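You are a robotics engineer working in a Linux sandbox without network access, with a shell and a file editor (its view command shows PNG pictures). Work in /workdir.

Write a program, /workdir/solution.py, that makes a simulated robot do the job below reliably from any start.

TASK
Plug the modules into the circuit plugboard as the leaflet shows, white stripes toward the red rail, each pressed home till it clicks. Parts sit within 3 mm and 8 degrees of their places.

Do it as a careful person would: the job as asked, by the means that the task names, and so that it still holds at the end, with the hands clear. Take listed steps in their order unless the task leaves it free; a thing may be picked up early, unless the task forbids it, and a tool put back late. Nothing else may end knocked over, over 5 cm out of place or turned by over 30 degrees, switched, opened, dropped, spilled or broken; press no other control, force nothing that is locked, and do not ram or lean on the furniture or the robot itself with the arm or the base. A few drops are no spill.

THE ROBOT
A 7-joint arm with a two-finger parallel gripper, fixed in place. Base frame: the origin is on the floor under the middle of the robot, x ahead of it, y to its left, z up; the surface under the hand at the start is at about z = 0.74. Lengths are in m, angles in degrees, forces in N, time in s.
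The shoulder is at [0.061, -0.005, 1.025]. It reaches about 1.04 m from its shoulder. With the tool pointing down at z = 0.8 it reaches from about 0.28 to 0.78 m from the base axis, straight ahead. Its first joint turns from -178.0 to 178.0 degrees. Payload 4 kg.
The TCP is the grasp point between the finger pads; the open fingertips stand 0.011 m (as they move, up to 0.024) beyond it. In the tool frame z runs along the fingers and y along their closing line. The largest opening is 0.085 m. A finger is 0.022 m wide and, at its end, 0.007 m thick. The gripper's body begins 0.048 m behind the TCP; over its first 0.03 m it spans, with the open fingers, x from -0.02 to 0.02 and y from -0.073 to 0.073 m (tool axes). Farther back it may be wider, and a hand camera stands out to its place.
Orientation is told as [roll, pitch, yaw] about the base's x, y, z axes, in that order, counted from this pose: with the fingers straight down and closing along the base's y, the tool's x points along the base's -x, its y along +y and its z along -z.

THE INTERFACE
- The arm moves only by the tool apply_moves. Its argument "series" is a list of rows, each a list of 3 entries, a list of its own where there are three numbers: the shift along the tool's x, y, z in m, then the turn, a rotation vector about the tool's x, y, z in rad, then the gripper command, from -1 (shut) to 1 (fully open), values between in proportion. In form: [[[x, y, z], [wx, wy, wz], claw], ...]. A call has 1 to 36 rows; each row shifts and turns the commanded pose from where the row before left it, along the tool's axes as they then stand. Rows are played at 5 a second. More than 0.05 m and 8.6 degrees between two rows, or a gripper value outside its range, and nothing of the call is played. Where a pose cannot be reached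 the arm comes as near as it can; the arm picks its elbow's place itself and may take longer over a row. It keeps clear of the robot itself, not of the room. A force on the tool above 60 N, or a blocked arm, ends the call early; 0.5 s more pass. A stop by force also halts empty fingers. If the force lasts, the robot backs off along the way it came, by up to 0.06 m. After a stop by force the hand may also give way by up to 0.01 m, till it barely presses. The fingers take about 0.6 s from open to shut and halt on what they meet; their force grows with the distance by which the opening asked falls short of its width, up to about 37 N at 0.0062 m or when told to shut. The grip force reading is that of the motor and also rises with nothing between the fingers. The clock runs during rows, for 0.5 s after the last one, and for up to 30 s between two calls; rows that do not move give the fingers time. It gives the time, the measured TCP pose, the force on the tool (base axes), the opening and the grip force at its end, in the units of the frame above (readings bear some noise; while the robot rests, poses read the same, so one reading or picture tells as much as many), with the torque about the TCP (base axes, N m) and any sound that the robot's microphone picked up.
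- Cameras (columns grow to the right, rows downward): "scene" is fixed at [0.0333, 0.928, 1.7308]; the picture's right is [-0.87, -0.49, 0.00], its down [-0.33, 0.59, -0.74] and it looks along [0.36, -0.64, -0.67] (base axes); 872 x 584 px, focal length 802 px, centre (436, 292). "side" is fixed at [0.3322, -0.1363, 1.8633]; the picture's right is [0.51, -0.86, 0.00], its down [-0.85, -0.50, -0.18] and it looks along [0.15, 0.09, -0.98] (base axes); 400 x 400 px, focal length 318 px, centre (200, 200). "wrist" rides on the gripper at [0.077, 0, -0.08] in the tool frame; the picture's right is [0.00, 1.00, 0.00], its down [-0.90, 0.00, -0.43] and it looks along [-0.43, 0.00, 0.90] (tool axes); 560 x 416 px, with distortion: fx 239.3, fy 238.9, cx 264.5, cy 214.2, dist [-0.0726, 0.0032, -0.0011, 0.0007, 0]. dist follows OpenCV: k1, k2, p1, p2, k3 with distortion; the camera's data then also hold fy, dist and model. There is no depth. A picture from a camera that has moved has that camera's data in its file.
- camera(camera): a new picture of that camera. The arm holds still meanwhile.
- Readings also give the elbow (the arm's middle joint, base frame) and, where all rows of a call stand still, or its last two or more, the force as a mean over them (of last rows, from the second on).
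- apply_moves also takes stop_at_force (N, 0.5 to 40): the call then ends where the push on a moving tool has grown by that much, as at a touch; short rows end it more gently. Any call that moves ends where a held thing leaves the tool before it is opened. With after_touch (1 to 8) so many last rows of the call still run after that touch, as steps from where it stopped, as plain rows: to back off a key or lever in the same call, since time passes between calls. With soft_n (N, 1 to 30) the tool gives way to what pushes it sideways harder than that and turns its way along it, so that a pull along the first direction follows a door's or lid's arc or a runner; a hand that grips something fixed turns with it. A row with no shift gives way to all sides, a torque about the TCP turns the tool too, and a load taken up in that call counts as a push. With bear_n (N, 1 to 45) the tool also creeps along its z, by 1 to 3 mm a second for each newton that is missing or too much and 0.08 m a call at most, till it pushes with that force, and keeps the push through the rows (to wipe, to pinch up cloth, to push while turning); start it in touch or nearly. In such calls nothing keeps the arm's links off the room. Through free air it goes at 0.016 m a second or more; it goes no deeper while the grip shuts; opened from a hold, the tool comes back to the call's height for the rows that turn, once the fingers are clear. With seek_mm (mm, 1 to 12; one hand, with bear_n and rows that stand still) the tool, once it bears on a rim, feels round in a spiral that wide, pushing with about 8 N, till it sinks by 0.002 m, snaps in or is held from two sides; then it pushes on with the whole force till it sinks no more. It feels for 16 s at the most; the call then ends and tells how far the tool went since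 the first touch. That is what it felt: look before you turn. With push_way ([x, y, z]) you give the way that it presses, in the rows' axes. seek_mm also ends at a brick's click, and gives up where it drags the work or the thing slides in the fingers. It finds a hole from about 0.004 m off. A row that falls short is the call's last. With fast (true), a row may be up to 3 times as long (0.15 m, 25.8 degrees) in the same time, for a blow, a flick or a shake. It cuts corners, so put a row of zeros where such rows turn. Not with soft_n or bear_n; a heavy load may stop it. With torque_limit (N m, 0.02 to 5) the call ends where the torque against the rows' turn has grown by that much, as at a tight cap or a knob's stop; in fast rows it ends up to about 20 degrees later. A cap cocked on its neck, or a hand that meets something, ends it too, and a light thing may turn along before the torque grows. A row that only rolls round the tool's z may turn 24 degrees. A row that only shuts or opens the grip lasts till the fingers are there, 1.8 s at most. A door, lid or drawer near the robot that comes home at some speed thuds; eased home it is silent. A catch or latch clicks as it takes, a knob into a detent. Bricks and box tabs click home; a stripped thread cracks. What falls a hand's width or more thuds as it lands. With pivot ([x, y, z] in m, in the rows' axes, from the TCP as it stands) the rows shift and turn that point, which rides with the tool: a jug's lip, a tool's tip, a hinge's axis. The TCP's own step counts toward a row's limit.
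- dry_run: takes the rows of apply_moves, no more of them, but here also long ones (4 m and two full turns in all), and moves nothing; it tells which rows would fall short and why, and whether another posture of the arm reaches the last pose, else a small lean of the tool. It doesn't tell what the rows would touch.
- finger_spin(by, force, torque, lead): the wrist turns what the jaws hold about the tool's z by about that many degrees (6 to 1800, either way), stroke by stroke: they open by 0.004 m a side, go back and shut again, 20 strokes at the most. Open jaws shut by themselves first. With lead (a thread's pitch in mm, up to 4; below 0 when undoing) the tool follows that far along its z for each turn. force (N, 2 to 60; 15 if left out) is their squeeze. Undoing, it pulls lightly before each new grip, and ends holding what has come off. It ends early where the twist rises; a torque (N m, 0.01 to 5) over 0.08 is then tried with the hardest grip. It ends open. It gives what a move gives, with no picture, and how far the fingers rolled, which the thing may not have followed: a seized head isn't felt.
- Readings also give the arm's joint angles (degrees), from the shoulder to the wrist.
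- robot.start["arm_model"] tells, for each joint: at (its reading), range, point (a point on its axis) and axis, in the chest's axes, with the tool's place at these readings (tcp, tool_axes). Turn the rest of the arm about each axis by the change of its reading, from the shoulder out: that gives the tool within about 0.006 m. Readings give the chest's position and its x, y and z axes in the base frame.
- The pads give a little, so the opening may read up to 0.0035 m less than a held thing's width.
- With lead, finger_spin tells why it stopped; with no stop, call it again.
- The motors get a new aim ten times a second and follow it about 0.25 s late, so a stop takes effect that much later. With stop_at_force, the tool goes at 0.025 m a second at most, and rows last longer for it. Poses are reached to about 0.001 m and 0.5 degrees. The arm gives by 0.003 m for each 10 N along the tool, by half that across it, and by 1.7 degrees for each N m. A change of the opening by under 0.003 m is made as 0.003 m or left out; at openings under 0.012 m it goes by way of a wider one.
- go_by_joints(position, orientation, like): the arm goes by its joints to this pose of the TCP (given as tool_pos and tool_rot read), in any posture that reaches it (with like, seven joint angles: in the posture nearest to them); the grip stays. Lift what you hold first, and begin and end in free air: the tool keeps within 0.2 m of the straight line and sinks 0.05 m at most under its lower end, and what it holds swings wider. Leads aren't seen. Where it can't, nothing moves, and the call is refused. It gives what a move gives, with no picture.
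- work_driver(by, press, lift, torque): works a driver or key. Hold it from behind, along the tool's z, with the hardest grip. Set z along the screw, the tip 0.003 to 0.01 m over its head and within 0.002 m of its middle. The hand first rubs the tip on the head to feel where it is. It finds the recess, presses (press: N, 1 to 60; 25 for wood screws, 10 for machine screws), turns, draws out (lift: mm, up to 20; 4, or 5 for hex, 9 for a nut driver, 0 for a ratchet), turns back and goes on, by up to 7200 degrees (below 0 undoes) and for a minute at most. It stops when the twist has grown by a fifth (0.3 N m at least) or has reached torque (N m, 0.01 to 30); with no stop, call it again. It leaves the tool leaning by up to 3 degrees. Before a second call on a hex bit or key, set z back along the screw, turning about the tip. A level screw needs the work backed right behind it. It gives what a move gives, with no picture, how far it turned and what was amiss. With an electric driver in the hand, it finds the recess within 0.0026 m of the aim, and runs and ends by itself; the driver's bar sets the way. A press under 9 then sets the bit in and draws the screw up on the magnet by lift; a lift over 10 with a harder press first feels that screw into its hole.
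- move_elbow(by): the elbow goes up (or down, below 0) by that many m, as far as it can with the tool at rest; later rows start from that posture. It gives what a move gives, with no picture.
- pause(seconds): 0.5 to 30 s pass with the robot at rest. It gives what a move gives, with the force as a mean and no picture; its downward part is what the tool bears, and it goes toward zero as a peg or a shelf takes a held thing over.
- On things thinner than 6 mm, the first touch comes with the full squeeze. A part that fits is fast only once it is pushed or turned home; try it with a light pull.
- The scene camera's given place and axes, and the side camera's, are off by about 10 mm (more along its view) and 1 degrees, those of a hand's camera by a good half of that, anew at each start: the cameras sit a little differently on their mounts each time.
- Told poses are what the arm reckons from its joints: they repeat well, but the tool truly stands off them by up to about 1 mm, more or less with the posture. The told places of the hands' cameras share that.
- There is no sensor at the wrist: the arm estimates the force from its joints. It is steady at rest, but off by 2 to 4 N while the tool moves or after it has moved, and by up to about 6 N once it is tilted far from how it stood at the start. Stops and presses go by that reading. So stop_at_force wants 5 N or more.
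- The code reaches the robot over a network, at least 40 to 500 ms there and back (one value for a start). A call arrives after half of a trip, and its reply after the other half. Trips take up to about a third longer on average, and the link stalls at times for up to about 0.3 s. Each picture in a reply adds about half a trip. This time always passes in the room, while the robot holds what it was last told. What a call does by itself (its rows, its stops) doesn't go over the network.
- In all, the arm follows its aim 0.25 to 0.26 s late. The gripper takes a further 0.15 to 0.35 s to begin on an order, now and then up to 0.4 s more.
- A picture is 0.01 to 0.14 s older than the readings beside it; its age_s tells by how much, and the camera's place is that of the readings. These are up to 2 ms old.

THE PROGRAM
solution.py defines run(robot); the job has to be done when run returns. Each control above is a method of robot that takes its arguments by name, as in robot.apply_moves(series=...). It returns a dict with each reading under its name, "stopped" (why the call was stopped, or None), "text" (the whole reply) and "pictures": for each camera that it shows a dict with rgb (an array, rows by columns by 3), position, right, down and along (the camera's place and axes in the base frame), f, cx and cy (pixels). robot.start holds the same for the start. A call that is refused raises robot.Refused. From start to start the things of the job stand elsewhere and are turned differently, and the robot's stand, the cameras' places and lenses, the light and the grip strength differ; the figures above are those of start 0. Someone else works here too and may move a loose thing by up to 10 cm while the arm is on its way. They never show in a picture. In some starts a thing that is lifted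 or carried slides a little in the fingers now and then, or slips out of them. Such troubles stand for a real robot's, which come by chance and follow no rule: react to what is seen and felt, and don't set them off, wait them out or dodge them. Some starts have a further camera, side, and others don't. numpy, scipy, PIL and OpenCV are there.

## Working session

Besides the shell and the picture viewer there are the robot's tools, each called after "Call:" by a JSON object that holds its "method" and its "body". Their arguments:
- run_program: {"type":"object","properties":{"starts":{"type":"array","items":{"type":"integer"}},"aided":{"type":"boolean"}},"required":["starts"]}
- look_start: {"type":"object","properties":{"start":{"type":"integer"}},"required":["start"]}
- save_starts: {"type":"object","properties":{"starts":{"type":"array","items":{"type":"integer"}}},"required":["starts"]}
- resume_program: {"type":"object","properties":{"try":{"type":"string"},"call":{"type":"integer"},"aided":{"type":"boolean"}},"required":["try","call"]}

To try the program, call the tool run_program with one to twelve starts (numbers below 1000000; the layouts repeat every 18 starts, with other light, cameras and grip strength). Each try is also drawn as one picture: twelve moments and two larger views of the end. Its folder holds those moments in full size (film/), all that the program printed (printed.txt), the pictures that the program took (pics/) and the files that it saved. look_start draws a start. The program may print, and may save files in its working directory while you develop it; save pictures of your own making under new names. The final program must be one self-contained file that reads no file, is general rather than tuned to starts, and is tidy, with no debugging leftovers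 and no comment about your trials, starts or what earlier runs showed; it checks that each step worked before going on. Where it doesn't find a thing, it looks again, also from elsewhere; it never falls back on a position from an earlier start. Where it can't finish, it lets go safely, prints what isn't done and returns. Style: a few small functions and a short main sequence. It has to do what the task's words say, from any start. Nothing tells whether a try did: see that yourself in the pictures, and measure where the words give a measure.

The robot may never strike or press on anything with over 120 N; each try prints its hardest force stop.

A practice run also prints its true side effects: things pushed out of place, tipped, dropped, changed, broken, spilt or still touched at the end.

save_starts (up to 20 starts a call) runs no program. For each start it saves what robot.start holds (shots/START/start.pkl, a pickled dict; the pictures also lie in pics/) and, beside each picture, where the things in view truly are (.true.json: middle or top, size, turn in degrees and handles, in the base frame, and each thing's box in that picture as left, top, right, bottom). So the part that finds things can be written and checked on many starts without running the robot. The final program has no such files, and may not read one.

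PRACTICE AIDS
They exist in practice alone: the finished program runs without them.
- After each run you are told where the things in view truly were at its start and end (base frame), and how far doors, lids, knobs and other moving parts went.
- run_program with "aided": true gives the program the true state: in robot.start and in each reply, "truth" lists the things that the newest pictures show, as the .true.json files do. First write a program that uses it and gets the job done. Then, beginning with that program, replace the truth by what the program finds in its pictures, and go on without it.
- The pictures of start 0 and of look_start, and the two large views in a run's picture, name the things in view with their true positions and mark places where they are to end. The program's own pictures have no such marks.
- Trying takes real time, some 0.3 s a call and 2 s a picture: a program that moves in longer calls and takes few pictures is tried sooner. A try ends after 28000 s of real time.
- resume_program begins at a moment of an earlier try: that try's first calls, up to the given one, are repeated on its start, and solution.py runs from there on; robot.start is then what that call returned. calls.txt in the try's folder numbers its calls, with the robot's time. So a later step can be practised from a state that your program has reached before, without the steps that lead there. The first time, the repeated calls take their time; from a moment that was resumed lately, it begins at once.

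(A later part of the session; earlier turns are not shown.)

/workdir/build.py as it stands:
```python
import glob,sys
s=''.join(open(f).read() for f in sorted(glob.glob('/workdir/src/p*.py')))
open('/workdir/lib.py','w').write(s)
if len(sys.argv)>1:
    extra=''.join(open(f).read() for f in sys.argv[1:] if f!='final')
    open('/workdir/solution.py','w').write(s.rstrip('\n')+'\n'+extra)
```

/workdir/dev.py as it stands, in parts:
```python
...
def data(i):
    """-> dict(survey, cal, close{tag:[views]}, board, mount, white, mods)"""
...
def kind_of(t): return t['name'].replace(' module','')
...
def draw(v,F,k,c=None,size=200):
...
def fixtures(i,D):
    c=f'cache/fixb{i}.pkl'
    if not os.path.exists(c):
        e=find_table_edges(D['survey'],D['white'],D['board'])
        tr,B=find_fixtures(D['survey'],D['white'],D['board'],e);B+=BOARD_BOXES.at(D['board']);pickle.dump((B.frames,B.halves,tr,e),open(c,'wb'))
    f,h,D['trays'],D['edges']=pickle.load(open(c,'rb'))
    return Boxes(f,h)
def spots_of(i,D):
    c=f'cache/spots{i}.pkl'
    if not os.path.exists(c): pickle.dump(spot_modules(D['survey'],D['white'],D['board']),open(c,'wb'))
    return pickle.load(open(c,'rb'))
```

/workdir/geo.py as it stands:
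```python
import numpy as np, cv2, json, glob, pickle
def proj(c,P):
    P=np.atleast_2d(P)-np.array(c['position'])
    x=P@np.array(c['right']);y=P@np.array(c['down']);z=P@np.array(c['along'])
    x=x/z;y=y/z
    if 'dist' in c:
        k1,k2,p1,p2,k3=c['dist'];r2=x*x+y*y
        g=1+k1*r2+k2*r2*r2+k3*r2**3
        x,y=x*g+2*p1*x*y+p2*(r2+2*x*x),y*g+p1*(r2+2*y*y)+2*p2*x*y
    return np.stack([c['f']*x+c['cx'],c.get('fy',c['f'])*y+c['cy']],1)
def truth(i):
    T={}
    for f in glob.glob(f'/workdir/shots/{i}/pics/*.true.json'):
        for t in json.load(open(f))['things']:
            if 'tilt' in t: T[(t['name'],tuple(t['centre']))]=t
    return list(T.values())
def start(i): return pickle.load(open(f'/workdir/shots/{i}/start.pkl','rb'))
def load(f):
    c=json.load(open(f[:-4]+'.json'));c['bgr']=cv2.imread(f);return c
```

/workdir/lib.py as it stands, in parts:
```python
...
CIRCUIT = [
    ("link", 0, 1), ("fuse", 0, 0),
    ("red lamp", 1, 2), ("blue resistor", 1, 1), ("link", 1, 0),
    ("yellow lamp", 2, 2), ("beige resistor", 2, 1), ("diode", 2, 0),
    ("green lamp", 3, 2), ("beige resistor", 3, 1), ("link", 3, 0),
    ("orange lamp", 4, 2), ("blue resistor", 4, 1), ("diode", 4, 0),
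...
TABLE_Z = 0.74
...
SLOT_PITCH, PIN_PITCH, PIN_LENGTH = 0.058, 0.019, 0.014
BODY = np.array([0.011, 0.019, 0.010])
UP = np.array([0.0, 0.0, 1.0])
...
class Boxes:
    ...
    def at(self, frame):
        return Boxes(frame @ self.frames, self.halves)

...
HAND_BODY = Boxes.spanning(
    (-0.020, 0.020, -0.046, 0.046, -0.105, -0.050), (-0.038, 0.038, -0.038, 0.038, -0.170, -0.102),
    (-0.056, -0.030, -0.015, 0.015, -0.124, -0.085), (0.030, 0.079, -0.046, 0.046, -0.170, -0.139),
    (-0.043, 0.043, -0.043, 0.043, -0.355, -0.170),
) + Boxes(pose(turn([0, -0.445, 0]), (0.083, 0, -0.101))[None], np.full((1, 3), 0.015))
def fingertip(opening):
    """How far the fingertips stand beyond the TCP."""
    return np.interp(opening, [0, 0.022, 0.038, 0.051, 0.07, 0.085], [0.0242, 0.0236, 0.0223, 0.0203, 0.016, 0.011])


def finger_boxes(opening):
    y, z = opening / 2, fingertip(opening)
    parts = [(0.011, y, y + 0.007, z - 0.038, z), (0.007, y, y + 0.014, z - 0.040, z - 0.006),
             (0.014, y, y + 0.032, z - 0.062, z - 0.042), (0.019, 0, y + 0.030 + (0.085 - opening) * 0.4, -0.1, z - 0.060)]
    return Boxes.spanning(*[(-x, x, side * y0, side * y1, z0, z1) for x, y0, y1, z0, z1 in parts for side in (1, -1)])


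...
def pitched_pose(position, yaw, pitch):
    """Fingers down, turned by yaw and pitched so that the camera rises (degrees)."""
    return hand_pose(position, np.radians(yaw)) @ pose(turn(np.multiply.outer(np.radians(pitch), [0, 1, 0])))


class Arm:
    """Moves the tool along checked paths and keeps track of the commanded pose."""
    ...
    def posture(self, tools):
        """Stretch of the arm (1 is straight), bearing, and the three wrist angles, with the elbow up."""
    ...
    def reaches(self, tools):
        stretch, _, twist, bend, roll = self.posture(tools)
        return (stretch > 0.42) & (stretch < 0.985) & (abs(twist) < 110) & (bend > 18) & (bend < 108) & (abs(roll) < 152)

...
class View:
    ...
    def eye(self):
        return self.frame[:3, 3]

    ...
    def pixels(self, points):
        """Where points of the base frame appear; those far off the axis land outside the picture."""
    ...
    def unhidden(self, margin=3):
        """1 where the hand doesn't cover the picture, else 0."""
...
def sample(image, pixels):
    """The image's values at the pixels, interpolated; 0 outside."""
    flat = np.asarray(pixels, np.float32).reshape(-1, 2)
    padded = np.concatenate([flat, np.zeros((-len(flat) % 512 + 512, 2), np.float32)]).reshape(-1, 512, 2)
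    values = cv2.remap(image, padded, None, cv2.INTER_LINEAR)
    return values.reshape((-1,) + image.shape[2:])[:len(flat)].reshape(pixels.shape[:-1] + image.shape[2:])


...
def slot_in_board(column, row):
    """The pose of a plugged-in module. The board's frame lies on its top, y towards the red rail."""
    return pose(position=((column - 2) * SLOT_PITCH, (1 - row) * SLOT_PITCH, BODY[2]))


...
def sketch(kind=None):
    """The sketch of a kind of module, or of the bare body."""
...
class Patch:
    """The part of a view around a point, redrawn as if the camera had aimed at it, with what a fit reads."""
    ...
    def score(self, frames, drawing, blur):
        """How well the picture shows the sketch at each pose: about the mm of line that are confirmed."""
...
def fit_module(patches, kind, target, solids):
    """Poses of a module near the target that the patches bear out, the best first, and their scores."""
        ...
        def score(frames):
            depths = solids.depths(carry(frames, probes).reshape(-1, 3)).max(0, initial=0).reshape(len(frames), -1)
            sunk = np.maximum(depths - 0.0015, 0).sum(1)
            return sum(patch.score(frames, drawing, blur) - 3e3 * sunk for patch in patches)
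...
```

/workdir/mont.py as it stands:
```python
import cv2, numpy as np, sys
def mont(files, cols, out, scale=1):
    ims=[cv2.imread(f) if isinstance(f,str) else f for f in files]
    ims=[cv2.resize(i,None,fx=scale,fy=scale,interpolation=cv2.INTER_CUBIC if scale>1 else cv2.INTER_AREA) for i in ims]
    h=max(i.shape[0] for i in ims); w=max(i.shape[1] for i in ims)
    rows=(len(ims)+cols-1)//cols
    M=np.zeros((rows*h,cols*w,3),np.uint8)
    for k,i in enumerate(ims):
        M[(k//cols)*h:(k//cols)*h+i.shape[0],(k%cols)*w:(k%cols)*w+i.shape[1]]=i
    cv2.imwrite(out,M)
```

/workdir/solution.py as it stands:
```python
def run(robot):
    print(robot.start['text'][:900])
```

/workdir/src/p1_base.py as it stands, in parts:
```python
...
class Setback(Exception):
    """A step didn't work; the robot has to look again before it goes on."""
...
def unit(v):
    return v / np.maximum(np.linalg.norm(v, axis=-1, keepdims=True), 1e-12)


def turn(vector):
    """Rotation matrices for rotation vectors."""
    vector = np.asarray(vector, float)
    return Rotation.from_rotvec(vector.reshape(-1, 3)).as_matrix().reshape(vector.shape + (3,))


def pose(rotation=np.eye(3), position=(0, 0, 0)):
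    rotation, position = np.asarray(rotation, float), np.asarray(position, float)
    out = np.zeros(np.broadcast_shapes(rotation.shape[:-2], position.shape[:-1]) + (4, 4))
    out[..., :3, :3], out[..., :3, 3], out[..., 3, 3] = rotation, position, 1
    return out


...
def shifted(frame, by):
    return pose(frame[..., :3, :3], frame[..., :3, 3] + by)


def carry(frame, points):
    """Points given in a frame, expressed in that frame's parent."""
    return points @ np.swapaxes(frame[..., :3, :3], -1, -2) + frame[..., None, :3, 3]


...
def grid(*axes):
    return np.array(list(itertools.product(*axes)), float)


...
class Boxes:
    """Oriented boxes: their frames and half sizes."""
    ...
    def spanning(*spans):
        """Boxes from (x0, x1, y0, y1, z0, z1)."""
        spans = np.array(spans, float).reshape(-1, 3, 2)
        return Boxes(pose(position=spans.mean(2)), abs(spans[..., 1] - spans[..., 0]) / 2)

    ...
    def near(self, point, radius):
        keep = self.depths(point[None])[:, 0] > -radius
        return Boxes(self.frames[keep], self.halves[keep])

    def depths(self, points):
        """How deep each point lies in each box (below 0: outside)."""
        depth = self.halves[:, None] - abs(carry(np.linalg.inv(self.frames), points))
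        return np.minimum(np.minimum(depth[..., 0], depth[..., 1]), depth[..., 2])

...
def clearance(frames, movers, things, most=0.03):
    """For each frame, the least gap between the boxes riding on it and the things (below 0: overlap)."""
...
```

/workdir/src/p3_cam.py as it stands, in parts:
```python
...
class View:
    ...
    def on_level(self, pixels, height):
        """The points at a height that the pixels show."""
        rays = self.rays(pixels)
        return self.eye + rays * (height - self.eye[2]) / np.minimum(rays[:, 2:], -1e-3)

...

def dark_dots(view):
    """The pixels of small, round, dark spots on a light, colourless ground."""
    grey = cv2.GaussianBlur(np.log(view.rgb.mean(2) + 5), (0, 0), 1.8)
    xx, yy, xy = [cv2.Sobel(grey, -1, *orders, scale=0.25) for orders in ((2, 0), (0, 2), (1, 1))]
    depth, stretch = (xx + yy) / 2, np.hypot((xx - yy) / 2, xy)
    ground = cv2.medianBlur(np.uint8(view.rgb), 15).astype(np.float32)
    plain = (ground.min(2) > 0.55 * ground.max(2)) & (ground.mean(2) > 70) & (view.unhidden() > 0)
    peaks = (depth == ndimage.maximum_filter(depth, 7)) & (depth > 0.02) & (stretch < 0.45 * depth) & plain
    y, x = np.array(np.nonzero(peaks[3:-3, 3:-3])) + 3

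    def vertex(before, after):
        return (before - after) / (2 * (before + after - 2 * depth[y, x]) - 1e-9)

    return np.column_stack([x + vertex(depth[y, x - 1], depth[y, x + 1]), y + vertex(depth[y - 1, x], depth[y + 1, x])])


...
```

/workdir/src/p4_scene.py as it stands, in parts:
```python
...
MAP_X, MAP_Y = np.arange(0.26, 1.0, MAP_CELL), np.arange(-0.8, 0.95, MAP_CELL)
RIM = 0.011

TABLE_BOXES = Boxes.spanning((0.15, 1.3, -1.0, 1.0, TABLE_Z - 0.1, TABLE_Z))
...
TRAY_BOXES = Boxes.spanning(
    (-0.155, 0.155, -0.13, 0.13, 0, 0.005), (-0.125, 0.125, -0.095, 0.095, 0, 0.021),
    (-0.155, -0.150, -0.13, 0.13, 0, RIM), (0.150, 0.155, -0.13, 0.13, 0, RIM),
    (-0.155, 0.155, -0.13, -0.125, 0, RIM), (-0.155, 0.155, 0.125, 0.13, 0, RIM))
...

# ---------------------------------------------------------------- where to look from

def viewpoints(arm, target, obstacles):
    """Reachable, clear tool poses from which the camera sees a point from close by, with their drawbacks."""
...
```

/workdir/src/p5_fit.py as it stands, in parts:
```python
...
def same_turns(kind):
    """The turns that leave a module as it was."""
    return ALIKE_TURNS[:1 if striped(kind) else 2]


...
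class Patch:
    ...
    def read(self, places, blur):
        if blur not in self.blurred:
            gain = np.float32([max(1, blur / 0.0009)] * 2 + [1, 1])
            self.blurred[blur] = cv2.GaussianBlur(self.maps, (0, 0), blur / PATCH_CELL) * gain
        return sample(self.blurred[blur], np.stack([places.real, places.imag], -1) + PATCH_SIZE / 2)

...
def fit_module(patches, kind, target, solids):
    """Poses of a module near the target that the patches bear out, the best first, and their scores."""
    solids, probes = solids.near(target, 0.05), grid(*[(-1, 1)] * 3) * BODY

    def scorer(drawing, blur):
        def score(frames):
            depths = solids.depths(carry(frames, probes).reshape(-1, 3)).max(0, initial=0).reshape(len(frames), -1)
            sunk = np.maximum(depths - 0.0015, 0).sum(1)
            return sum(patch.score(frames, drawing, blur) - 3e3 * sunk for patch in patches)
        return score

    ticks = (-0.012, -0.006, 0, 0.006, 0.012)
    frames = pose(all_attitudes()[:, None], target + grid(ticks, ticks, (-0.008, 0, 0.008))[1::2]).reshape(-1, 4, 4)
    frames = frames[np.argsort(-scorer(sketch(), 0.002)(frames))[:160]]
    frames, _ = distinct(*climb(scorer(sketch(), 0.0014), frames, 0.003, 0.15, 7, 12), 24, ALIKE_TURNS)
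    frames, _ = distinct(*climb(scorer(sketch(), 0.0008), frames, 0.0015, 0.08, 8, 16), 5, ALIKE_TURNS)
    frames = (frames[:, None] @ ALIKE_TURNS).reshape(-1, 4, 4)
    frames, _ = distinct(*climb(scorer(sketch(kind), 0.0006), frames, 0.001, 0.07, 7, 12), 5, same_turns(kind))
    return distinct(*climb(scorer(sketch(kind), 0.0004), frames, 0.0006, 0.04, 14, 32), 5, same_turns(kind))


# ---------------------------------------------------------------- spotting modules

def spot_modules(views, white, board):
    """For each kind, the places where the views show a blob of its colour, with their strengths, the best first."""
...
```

View /workdir/v/a.png

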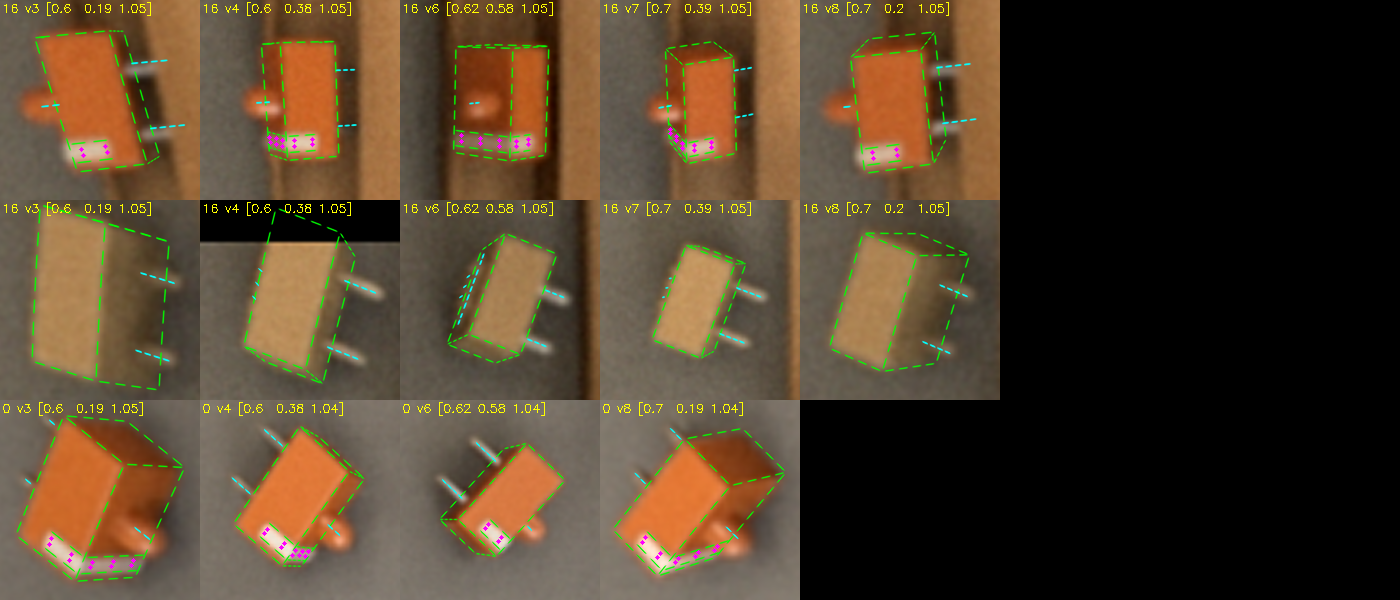

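```bash
cd /workdir && cat > t21.py <<'E'
from dev import *
R=pickle.load(open('cache/fits.pkl','rb'));ims=[]
def best_views(views,c,n):
    q=[unit(v.eye-c)[2]**2/np.linalg.norm(v.eye-c)*sample(v.unhidden(),v.pixels(c+grid(*[(-.015,.015)]*2,[0]))).mean()**2 for v in views]
    print(np.argsort(q)[::-1][:n]);return [views[j] for j in np.argsort(q)[::-1][:n] if q[j]>0]
for i,k in((16,'orange lamp'),(16,'beige resistor'),(0,'orange lamp')):
    D=data(i);r=max([r for r in R if r['i']==i and r['k']==k],key=lambda r:r['F'][1,3]);F=r['F'];ob=fixtures(i,D)
    c=min((b for a,b in spots_of(i,D)[k]),key=lambda b:np.linalg.norm((b-F[:3,3])[:2]))
    vs=best_views(D['survey']+D['cal'],c,3);P=[Patch(v,c,k,D['white'],ob) for v in vs]
    G,S=fit_module(P,k,c,ob)
    print(c-F[:3,3],S,[p.score(F[None],sketch(k),.0004) for p in P],[p.score(G[:1],sketch(k),.0004) for p in P])
    ims+=[draw(v,F,k) for v in vs]+[np.uint8(p.seen[...,None]*np.ones(3)*255) for p in P]
mont(ims,6,'v/a.png')
E
python3 t21.py
```

```text
[4 7 6]
[ 0.0052 -0.0033  0.0117] [253.2842 242.9519 239.4636] [array([106.0146]), array([129.4116]), array([-1.0916])] [array([123.3432]), array([130.9543]), array([-1.0133])]
[7 6 4]
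[-0.0026  0.0011  0.01  ] [295.7223 282.5406 281.7879 266.9606] [array([149.278]), array([-13.1259]), array([132.4529])] [array([167.2642]), array([-12.0996]), array([140.5577])]
[4 6 7]
[ 0.0021 -0.0024  0.0006] [232.1525 231.737  205.4671] [array([182.9183]), array([-7.4321]), array([47.789])] [array([189.621]), array([-7.5141]), array([50.0456])]
```

View /workdir/v/a.png

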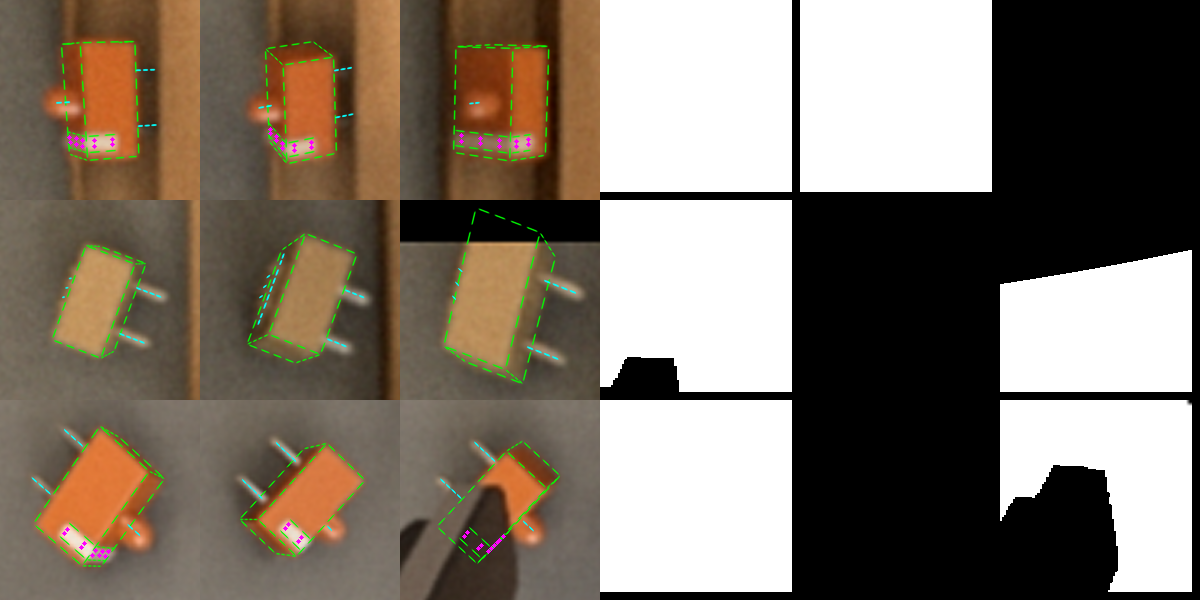

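```bash
cd /workdir && python3 - <<'E'
f='src/p5_fit.py'
s=open(f).read()
s=s.replace("grid(*[(-1, 1)] * 3) * BODY\n\n    def scorer","grid((-1, 0, 1), (-1, 1), (-1, 0, 1)) * BODY\n\n    def scorer").replace("- 3e3 * sunk","- 1.5e3 * sunk")
s=s.replace('''

# ---------------------------------------------------------------- spotting''','''

def evidence(patches, kind, frame):
    """How surely a module lies at a pose: it has to fit, and fit worse when shifted, as a mere strip would not."""
    ways = unit(frame[:3, :3].T[abs(frame[2, :3]) < 0.8] * (0.008, 0.008, 0)) * 0.008
    frames = shifted(frame, np.concatenate([[np.zeros(3)], ways, -ways]))
    scores = sum(patch.score(frames, sketch(kind), 0.0006) for patch in patches) / max(len(patches), 1)
    return min(scores[0] / 2, scores[0] - scores[1:].max()) if patches else 0


# ---------------------------------------------------------------- spotting''')
open(f,'w').write(s)
E
cat > src/p6_plan.py <<'E'


# ---------------------------------------------------------------- choosing grips

SIDE_ROOM = 0.0025
REGRIP_COST = 5.0


def module_boxes(kind):
    """The body, the pins and the part on top."""
    length, height = (0.0045, 0.020) if kind.endswith("lamp") else (0.013, 0.0146)
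    return Boxes.spanning(np.outer(BODY, (-1, 1)).ravel(), (-0.002, 0.002, -0.0115, 0.0115, -BODY[2] - PIN_LENGTH, 0),
                          (-0.004, 0.004, -length, length, 0, height))


@dataclass
class Grips:
    """Tool poses in a module's frame, the widths gripped, and how poor a hold each gives."""
    poses: np.ndarray
    widths: np.ndarray
    flaws: np.ndarray

    def __getitem__(self, which):
        return Grips(self.poses[which], self.widths[which], self.flaws[which])


@functools.cache
def all_grips():
    """Grips across the sides or the ends, from all round, at several depths and offsets."""
    options = grid((0, 1), (-1, 1), np.radians(range(0, 360, 10)), (-8, -5, -2, 0, 2, 4, 7), (-11, -7, -3, 0, 3, 7, 11))
    axis, side, angle, depth, offset = options.T[..., None]
    closing, across = np.eye(3)[np.int32(axis[:, 0])], np.eye(3)[1 - np.int32(axis[:, 0])]
    widths = 2 * closing @ BODY
    fingers = np.sin(angle) * across - np.cos(angle) * UP
    broad = np.cross(side * closing, fingers)
    poses = pose(np.stack([broad, side * closing, fingers], -1),
                 (depth / 1000 - fingertip(widths)[:, None]) * fingers + offset / 1000 * broad)
    ticks = grid(*[np.linspace(-0.95, 0.95, 20)] * 2)
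    face = (ticks[:, :1] * across[:, None] + ticks[:, 1:] * UP) * BODY
    padded = (abs(face @ broad[..., None] - offset[:, None] / 1000) < 0.011) & (face @ fingers[..., None] < depth[:, None] / 1000)
    area = padded.mean((1, 2)) * 4 * BODY[2] * (across @ BODY)
    off_centre = np.linalg.norm((face * padded).sum(1), axis=1) / np.maximum(padded.sum((1, 2)), 1)
    return Grips(poses, widths, (0.0002 / np.maximum(area, 1e-6)) ** 2 + (off_centre / 0.009) ** 2)[area > 0.0001]


def way_out(tools):
    """The direction in which open fingers leave a module: as nearly upward as the pads allow."""
    closing = tools[..., :3, 1]
    return unit(UP - closing * closing[..., 2:])


def grip_costs(arm, frames, grips, obstacles):
    """For each pose of a module and each grip: how awkward it is to have the hand there (infinite: it can't be)."""
    tools = frames[:, None] @ grips.poses
    lean = np.degrees(np.arccos(np.clip(-tools[..., 2, 2], -1, 1)))
    usable, costs = (lean < 67) & (abs(tools[..., 2, 1]) < 0.72), np.full(lean.shape, np.inf)
    obstacles = obstacles.near(frames[0, :3, 3], 0.45 + np.ptp(frames[:, :3, 3], axis=0).sum())
    for rise in (0, 0.05):
        usable[usable] = arm.reaches(shifted(tools[usable], rise * way_out(tools[usable])))
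    for width in np.unique(grips.widths):
        which = usable & (grips.widths == width)
        there, opened = tools[which], finger_boxes(width + 2 * SIDE_ROOM)
        finger_gap = clearance(there, opened + finger_boxes(width), obstacles, 0.008)
        body_gap = clearance(there, HAND_BODY, obstacles)
        slanting = abs(there[:, 2, 1]) > 0.15
        for rise in (0.012, 0.03):
            above = shifted(there[slanting], rise * way_out(there[slanting]))
            finger_gap[slanting] = np.minimum(finger_gap[slanting], clearance(above, opened, obstacles, 0.008))
        cost = (lean[which] / 45) ** 2 + 6 * np.exp(-finger_gap / 0.001) + 6 * np.exp(-body_gap / 0.005)
        costs[which] = np.where((finger_gap > -0.002) & (body_gap > 0.004), cost, np.inf)
    return costs


def resting_places(board, obstacles):
    """Poses in which a module can be laid down or stood on end, on a clear spot before the board."""
    spots = grid((0.44, 0.41, 0.38), board[1, 3] + np.arange(-0.3, 0.31, 0.05), [TABLE_Z + 0.004])
    room = clearance(pose(position=spots), Boxes.spanning((0, 0, 0, 0, 0.09, 0.1)), obstacles, 0.2)
    room = np.minimum(room, -obstacles.depths(spots)[1:].max(0))
    spot = spots[np.argmax(np.minimum(room, 0.12) - 0.1 * np.linalg.norm(spots - board[:3, 3], axis=1))]
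    rests = turn(np.pi / 2 * np.array([(0, 1, 0), (0, -1, 0), (1, 0, 0), (-1, 0, 0)]))
    rotations = (turn(np.outer(np.radians(range(0, 360, 30)), UP))[:, None] @ rests).reshape(-1, 3, 3)
    return pose(rotations, spot * (1, 1, 0) + np.outer(TABLE_Z + abs(rotations[:, 2]) @ BODY, UP))


class Plan:
    """The cheapest ways on from each grip: to the slot, or to a stop from which a better grip can be had."""

    def __init__(self, arm, slots, stops, obstacles):
        self.arm, self.slots, self.stops, self.obstacles = arm, slots, stops, obstacles

    @functools.cached_property
    def stop_values(self):
        """For each stop, the cost of all that follows it."""
        grips = all_grips()
        there, onward = grip_costs(self.arm, self.stops, grips, self.obstacles), self.onward(grips, False)[0]
        for _ in range(3):
            values = REGRIP_COST + (there + grips.flaws + onward).min(1)
            onward = np.minimum(onward, (there + values[:, None]).min(0))
        return values

    def onward(self, grips, with_stops):
        """For each grip, the cost from there on and the number of the slot pose or stop to go to."""
        costs = grip_costs(self.arm, self.slots, grips, self.obstacles)
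        if with_stops:
            costs = np.vstack([costs, grip_costs(self.arm, self.stops, grips, self.obstacles) + self.stop_values[:, None]])
        return costs.min(0), costs.argmin(0)

    def choose(self, grips, taking):
        """The best grip, given the costs of taking each, with its whole cost and the number of its goal."""
        grips, taking = grips[np.isfinite(taking)], (taking + grips.flaws)[np.isfinite(taking)]
        for with_stops in (False, True):
            costs, goals = self.onward(grips, with_stops)
            if (taking + costs).min(initial=np.inf) < taking.min(initial=np.inf) + REGRIP_COST + 2:
                break
        if not np.isfinite(taking + costs).any():
            raise Setback("there is no grip that leads to the slot")
        best = np.argmin(taking + costs)
        return grips[[best]], (taking + costs)[best], goals[best]
E
python3 build.py; cat > t22.py <<'E'
from dev import *
from geo import start
from multiprocessing import Pool
import sys,types
cv2.setNumThreads(1)
SV=pickle.load(open('cache/sv_old.pkl','rb'));CL=pickle.load(open('cache/fits.pkl','rb'))
def modules(i):
    out,t,M=SV[i];L=[]
    for (n,c),m in M.items():
        r=[r['F'] for r in CL if r['i']==i and r['tag']==(n,c)]
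        L.append((kind_of(m),r[0] if r else max([o for o in out if o[6]==c and o[4]<.02],key=lambda o:o[3])[8],m))
    return L
def info(arm,F,g,ob):
    T=F@g.poses;w=g.widths[0]
    return f"L{np.degrees(np.arccos(-T[0,2,2])):.0f} f{clearance(T,finger_boxes(w)+finger_boxes(w+.005),ob)[0]*1000:.1f} b{clearance(T,HAND_BODY,ob)[0]*1000:.0f}"
def job(i):
    D=data(i);fx=fixtures(i,D);arm=Arm(types.SimpleNamespace(start=start(i)));L=modules(i);done=Boxes();out=[];t0=time.time()
    for k,c,r in CIRCUIT:
        m=min([m for m in L if m[0]==k],key=lambda m:m[2]['tilt']);L=[x for x in L if x is not m]
        ob=sum([module_boxes(a).at(b) for a,b,_ in L],fx+done);slot=D['board']@slot_in_board(c,r)
        P=Plan(arm,slot@same_turns(k),resting_places(D['board'],ob),ob);F=m[1];s=f"{i} {k[:5]} t{m[2]['tilt']} {F[:3,3].round(2)}"
        for n in range(4):
            try: g,cost,goal=P.choose(all_grips(),grip_costs(arm,F[None],all_grips(),ob)[0])
            except Setback: s+=' NONE';cost0=99;break
            if n==0: cost0=cost
            G=np.concatenate([P.slots,P.stops])[goal]
            s+=f" | c{cost:.1f} w{g.widths[0]*1000:.0f} q{g.flaws[0]:.1f} {info(arm,F,g,ob)} > {info(arm,G,g,ob)}";F=G
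            if goal<len(P.slots): break
        out.append((cost0,s));done+=module_boxes(k).at(slot)
    return out,time.time()-t0
if __name__=='__main__':
    print(len(all_grips().poses))
    with Pool(2) as p: R=p.map(job,[int(a) for a in sys.argv[1:]] or range(18),1)
    pickle.dump(R,open('cache/plans.pkl','wb'))
    print([round(t) for _,t in R]);A=sum([o for o,_ in R],[])
    print(np.histogram([c for c,_ in A],[0,1,2,4,6,8,10,12,15,20,50,100])[0])
    for c,s in sorted(A)[::-1][:14]: print(s)
E
time python3 t22.py 0 11
```

```text
5604
[17, 28]
[18  0  2  0  2  0  2  0  0  0  4]
11 link t82 [ 0.62 -0.37  0.76] NONE
11 green t90 [ 0.58 -0.1   0.75] NONE
11 beige t90 [ 0.49 -0.12  0.76] NONE
11 beige t108 [0.65 0.53 0.76] NONE
0 red l t83 [0.78 0.24 0.76] | c11.4 w38 q1.5 L15 f4.5 b30 > L10 f8.3 b30 | c4.6 w38 q2.0 L40 f5.5 b30 > L50 f2.9 b18
0 orang t90 [0.63 0.48 0.75] | c10.1 w38 q0.6 L12 f4.7 b20 > L10 f5.2 b30 | c4.2 w38 q1.5 L30 f4.0 b30 > L60 f3.1 b27
0 link t90 [ 0.6  -0.47  0.76] | c7.0 w38 q2.0 L43 f1.0 b16 > L50 f2.9 b28
0 beige t95 [ 0.51 -0.21  0.75] | c6.0 w38 q1.5 L34 f4.1 b21 > L60 f3.1 b6
0 link t59 [ 0.57 -0.2   0.76] | c2.7 w22 q1.0 L40 f4.2 b14 > L20 f3.3 b30
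11 red l t7 [0.75 0.36 0.77] | c2.5 w22 q1.0 L35 f6.9 b30 > L40 f4.4 b30
0 beige t0 [0.67 0.41 0.77] | c0.9 w22 q0.7 L6 f5.1 b30 > L10 f6.1 b30
0 blue  t0 [0.48 0.39 0.77] | c0.7 w38 q0.3 L0 f5.8 b30 > L0 f3.0 b30
0 blue  t0 [ 0.52 -0.35  0.77] | c0.7 w22 q0.5 L3 f4.0 b30 > L0 f6.0 b30
11 blue  t0 [0.49 0.5  0.77] | c0.6 w38 q0.3 L1 f8.6 b30 > L0 f3.0 b30
real	0m29.287s
user	0m40.916s
sys	0m4.447s
```

```bash
cd /workdir && cat > t23.py <<'E'
from t22 import *
arm=Arm(types.SimpleNamespace(start=start(11)));m=start(11)['arm_model'];print(m['range'],arm.links,arm.shoulder)
for i in (11,12,14):
  D=data(i);fx=fixtures(i,D);print(D['board'][:3,3],start(i)['chest position'],start(i)['joint angles'])
for x in (0.5,0.62,0.73):
  for yaw in (0,180):
    for p in (-50,-35,-20,20,35,50,65):
        T=pitched_pose([x,0.1,0.78],yaw,p);T=T@pose(position=[0,0,-.022])
        print(x,yaw,p,T[0,2].round(2),np.round(arm.posture(T),2),arm.reaches(T))
E
python3 t23.py
```

```text
[[-175.0, 175.0], [-126.0, 126.0], [-175.0, 175.0], [2.0, 145.0], [-175.0, 175.0], [-117.0, 117.0], [-175.0, 175.0]] [0.4207 0.3144 0.3095] [ 0.0602 -0.0001  1.025 ]
[0.6091 0.1049 0.77  ] [0.0002, -0.0001, 1.025] [-50.6, 15.6, 1.2, 86.3, -0.3, 78.0, -128.2]
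[0.595  0.1856 0.77  ] [0.0001, -0.0, 1.0248] [28.6, 30.7, -12.5, 74.3, 6.6, 75.8, 139.0]
[ 0.6064 -0.0059  0.77  ] [-0.0, 0.0002, 1.0248] [31.9, 26.9, -9.2, 75.1, 4.2, 78.4, 139.1]
0.5 0 -50 0.77 [  0.29  28.31 157.34  70.51 -11.17] False
0.5 0 -35 0.57 [  0.37  21.85 155.81  31.4    2.79] False
0.5 0 -20 0.34 [  0.47  17.05  61.58   6.55 102.51] False
0.5 0 20 -0.34 [  0.77  10.26  -3.73  69.38 171.66] False
0.5 0 35 -0.57 [  0.87   9.03  -5.17  92.17 172.39] False
0.5 0 50 -0.77 [  0.95   8.21  -7.04 116.75 171.52] False
0.5 0 65 -0.91 [  1.03   7.7  -12.6  146.16 166.21] False
0.5 180 -50 -0.77 [  0.95   8.21  -7.04 116.75  -8.48] False
0.5 180 -35 -0.57 [ 0.87  9.03 -5.17 92.17 -7.61] True
0.5 180 -20 -0.34 [ 0.77 10.26 -3.73 69.38 -8.34] True
0.5 180 20 0.34 [  0.47  17.05  61.58   6.55 -77.49] False
0.5 180 35 0.57 [   0.37   21.85  155.81   31.4  -177.21] False
0.5 180 50 0.77 [  0.29  28.31 157.34  70.51 168.83] False
0.5 180 65 0.91 [  0.27  35.69 146.63 105.99 152.83] False
0.62 0 -50 0.77 [  0.44  18.12 161.39  48.29   0.75] False
0.62 0 -35 0.57 [  0.52  15.15 146.86  15.92  19.62] False
0.62 0 -20 0.34 [  0.63  12.64  14.79  17.05 153.94] False
0.62 0 20 -0.34 [  0.93   8.46  -2.88  90.29 172.03] False
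0.62 0 35 -0.57 [  1.03   7.6   -5.43 126.65 170.51] False
0.62 0 50 -0.77 [  1.12   7.01  -7.92 137.28 169.64] False
0.62 0 65 -0.91 [  1.19   6.64 -11.23 147.45 167.69] False
0.62 180 -50 -0.77 [  1.12   7.01  -7.92 137.28 -10.36] False
0.62 180 -35 -0.57 [  1.03   7.6   -5.43 126.65  -9.49] False
0.62 180 -20 -0.34 [ 0.93  8.46 -2.88 90.29 -7.97] True
0.62 180 20 0.34 [  0.63  12.64  14.79  17.05 -26.06] False
0.62 180 35 0.57 [   0.52   15.15  146.86   15.92 -160.38] False
0.62 180 50 0.77 [   0.44   18.12  161.39   48.29 -179.25] False
0.62 180 65 0.91 [  0.4   21.1  160.73  81.51 173.69] False
0.73 0 -50 0.77 [  0.58  13.53 160.18  31.92   8.21] False
0.73 0 -35 0.57 [ 0.67 11.79 85.96  6.75 84.37] False
0.73 0 -20 0.34 [  0.77  10.2    6.84  30.56 164.51] False
0.73 0 20 -0.34 [  1.08   7.28  -2.73 114.64 172.01] False
0.73 0 35 -0.57 [  1.18   6.64  -4.73 126.48 171.74] False
0.73 0 50 -0.77 [  1.26   6.18  -7.04 137.65 170.8 ] False
0.73 0 65 -0.91 [  1.33   5.89 -10.21 148.34 168.79] False
0.73 180 -50 -0.77 [  1.26   6.18  -7.04 137.65  -9.2 ] False
0.73 180 -35 -0.57 [  1.18   6.64  -4.73 126.48  -8.26] False
0.73 180 -20 -0.34 [  1.08   7.28  -2.73 114.64  -7.99] False
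0.73 180 20 0.34 [  0.77  10.2    6.84  30.56 -15.49] True
0.73 180 35 0.57 [  0.67  11.79  85.96   6.75 -95.63] False
0.73 180 50 0.77 [   0.58   13.53  160.18   31.92 -171.79] False
0.73 180 65 0.91 [   0.54   15.16  164.41   61.92 -179.05] False
```

```bash
cd /workdir && python3 - <<'E'
f='src/p3_cam.py'
s=open(f).read()
s=s.replace('''def dark_dots(view):
    """The pixels of small, round, dark spots on a light, colourless ground."""''','''def dark_dots(view, paleness=0.55):
    """The pixels of small, round, dark spots on a light ground that is at least so pale."""''')
s=s.replace("ground.min(2) > 0.55 * ground.max(2)","ground.min(2) > paleness * ground.max(2)")
open(f,'w').write(s)
f='src/p4_scene.py'
s=open(f).read()
s=s.replace("RIM = 0.011\n","RIM, HOLDER = 0.011, 0.021\n").replace("-0.095, 0.095, 0, 0.021)","-0.095, 0.095, 0, HOLDER)")
s=s.replace('''

# ---------------------------------------------------------------- where to look from''','''

def find_holes(views, trays):
    """The poses that a module would have in each free pair of holes of the trays, either way round."""
    frames = []
    spots = [(view, view.on_level(dark_dots(view, paleness=0.2), TABLE_Z + HOLDER)) for view in views]
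    spots = np.concatenate([points[unit(view.eye - points)[:, 2] > 0.75] for view, points in spots])
    for tray in trays:
        points = spots[(abs(carry(np.linalg.inv(tray), spots))[:, :2] < TRAY_BOXES.halves[1, :2] - 0.01).all(1)]
        together = np.linalg.norm(points[:, None] - points, axis=-1) < 0.002
        first = (together.sum(1) >= 2) & (together.argmax(1) == np.arange(len(points))) if len(points) else []
        for a, b in itertools.permutations([points[group].mean(0) for group in together[first]], 2):
            way = np.sign((a - b) @ tray[:3, 0]) * tray[:3, 0]
            if np.linalg.norm(a - b - PIN_PITCH * way) < 0.0015:
                frames.append(pose(np.column_stack([np.cross(way, UP), way, UP]), (a + b) / 2 + BODY[2] * UP))
    return np.reshape(frames, (-1, 4, 4))


# ---------------------------------------------------------------- where to look from''')
open(f,'w').write(s)
E
python3 build.py; cat > t24.py <<'E'
from t22 import *
for i in range(18):
    D=data(i);fx=fixtures(i,D);H=find_holes(D['survey'],D['trays']);pickle.dump(H,open(f'cache/holes{i}.pkl','wb'))
    H=H[H[:,0,1]>0];L=modules(i);seated=sum(1 for k,F,m in L if m['tilt']<2 and abs(F[2,3]-.771)<.002 and min(np.linalg.norm((F[:2,3]-t[:2,3]-(-.02,0))/(.075,.07),np.inf) for t in D['trays'])<1)
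    e=[]
    for h in H:
        t=min(D['trays'],key=lambda t:np.linalg.norm(t[:3,3]-h[:3,3]));p=carry(np.linalg.inv(t),h[None,:3,3])[0,:2]*np.sign(t[0,0])
        e.append(((p-(-.02,0)+(.035,.0325))%(.07,.065)-(.035,.0325))*1000)
    print(i,len(H),14-seated,np.mean(e,0).round(1),np.abs(e).max(0).round(1))
E
python3 t24.py
```

```text
0 7 7 [-1.1  0.2] [1.2 1.1]
1 6 6 [-1.7  0.5] [1.8 0.7]
2 8 8 [-0.4  0.5] [0.8 0.9]
3 5 5 [-1.1  1. ] [1.3 1.3]
4 6 6 [-1.6  0.2] [1.7 0.9]
5 5 5 [-0.9 -0.1] [1.  0.9]
6 7 7 [-2.3  0.1] [2.6 0.5]
7 6 6 [-0.7 -0.8] [1. 1.]
8 6 6 [-1.4 -0. ] [1.5 0.7]
9 8 8 [-1.2 -0.2] [1.5 0.7]
10 7 7 [-1.   0.5] [1.1 1.1]
11 6 6 [-1.4  0.8] [1.5 1.1]
12 8 8 [-1.6 -0.7] [2.1 1.5]
13 6 6 [-1.   0.6] [1.  0.8]
14 6 6 [-0.9  0.7] [1.1 0.8]
15 7 7 [-0.9  0.6] [1.1 0.7]
16 6 6 [-1.1 -0.4] [2.2 0.6]
17 9 9 [-1.2  0.3] [1.4 1.4]
```

```bash
cd /workdir && sed -i "s/P=Plan(arm,slot@same_turns(k),resting_places(D\['board'\],ob),ob)/P=Plan(arm,slot@same_turns(k),np.concatenate([resting_places(D['board'],ob),pickle.load(open(f'cache\/holes{i}.pkl','rb'))]),ob)/; s/ > {info(arm,G,g,ob)}\"/ >{'H' if goal>=len(P.slots)+48 else ''} {info(arm,G,g,ob)}\"/; s/\[::-1\]\[:14\]/[::-1][:40]/" t22.py && time python3 t22.py
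```

```text
5604
Still running in the background as job /tmp/bash_jobs.1000/1a4b67fa9bf1 (pid 3689)./workdir/t22.py:15: RuntimeWarning: invalid value encountered in arccos
  return f"L{np.degrees(np.arccos(-T[0,2,2])):.0f} f{clearance(T,finger_boxes(w)+finger_boxes(w+.005),ob)[0]*1000:.1f} b{clearance(T,HAND_BODY,ob)[0]*1000:.0f}"
```

```bash
cat /tmp/bash_jobs.1000/1a4b67fa9bf1/stdout; ps aux | grep t22 | head -5; free -m
```

```text
5604
agent     3865  0.0  0.0   3748  2300 ?        R    05:10   0:00 grep t22
               total        used        free      shared  buff/cache   available
Mem:            3984         614        3457          13          74        3370
Swap:              0           0           0
```

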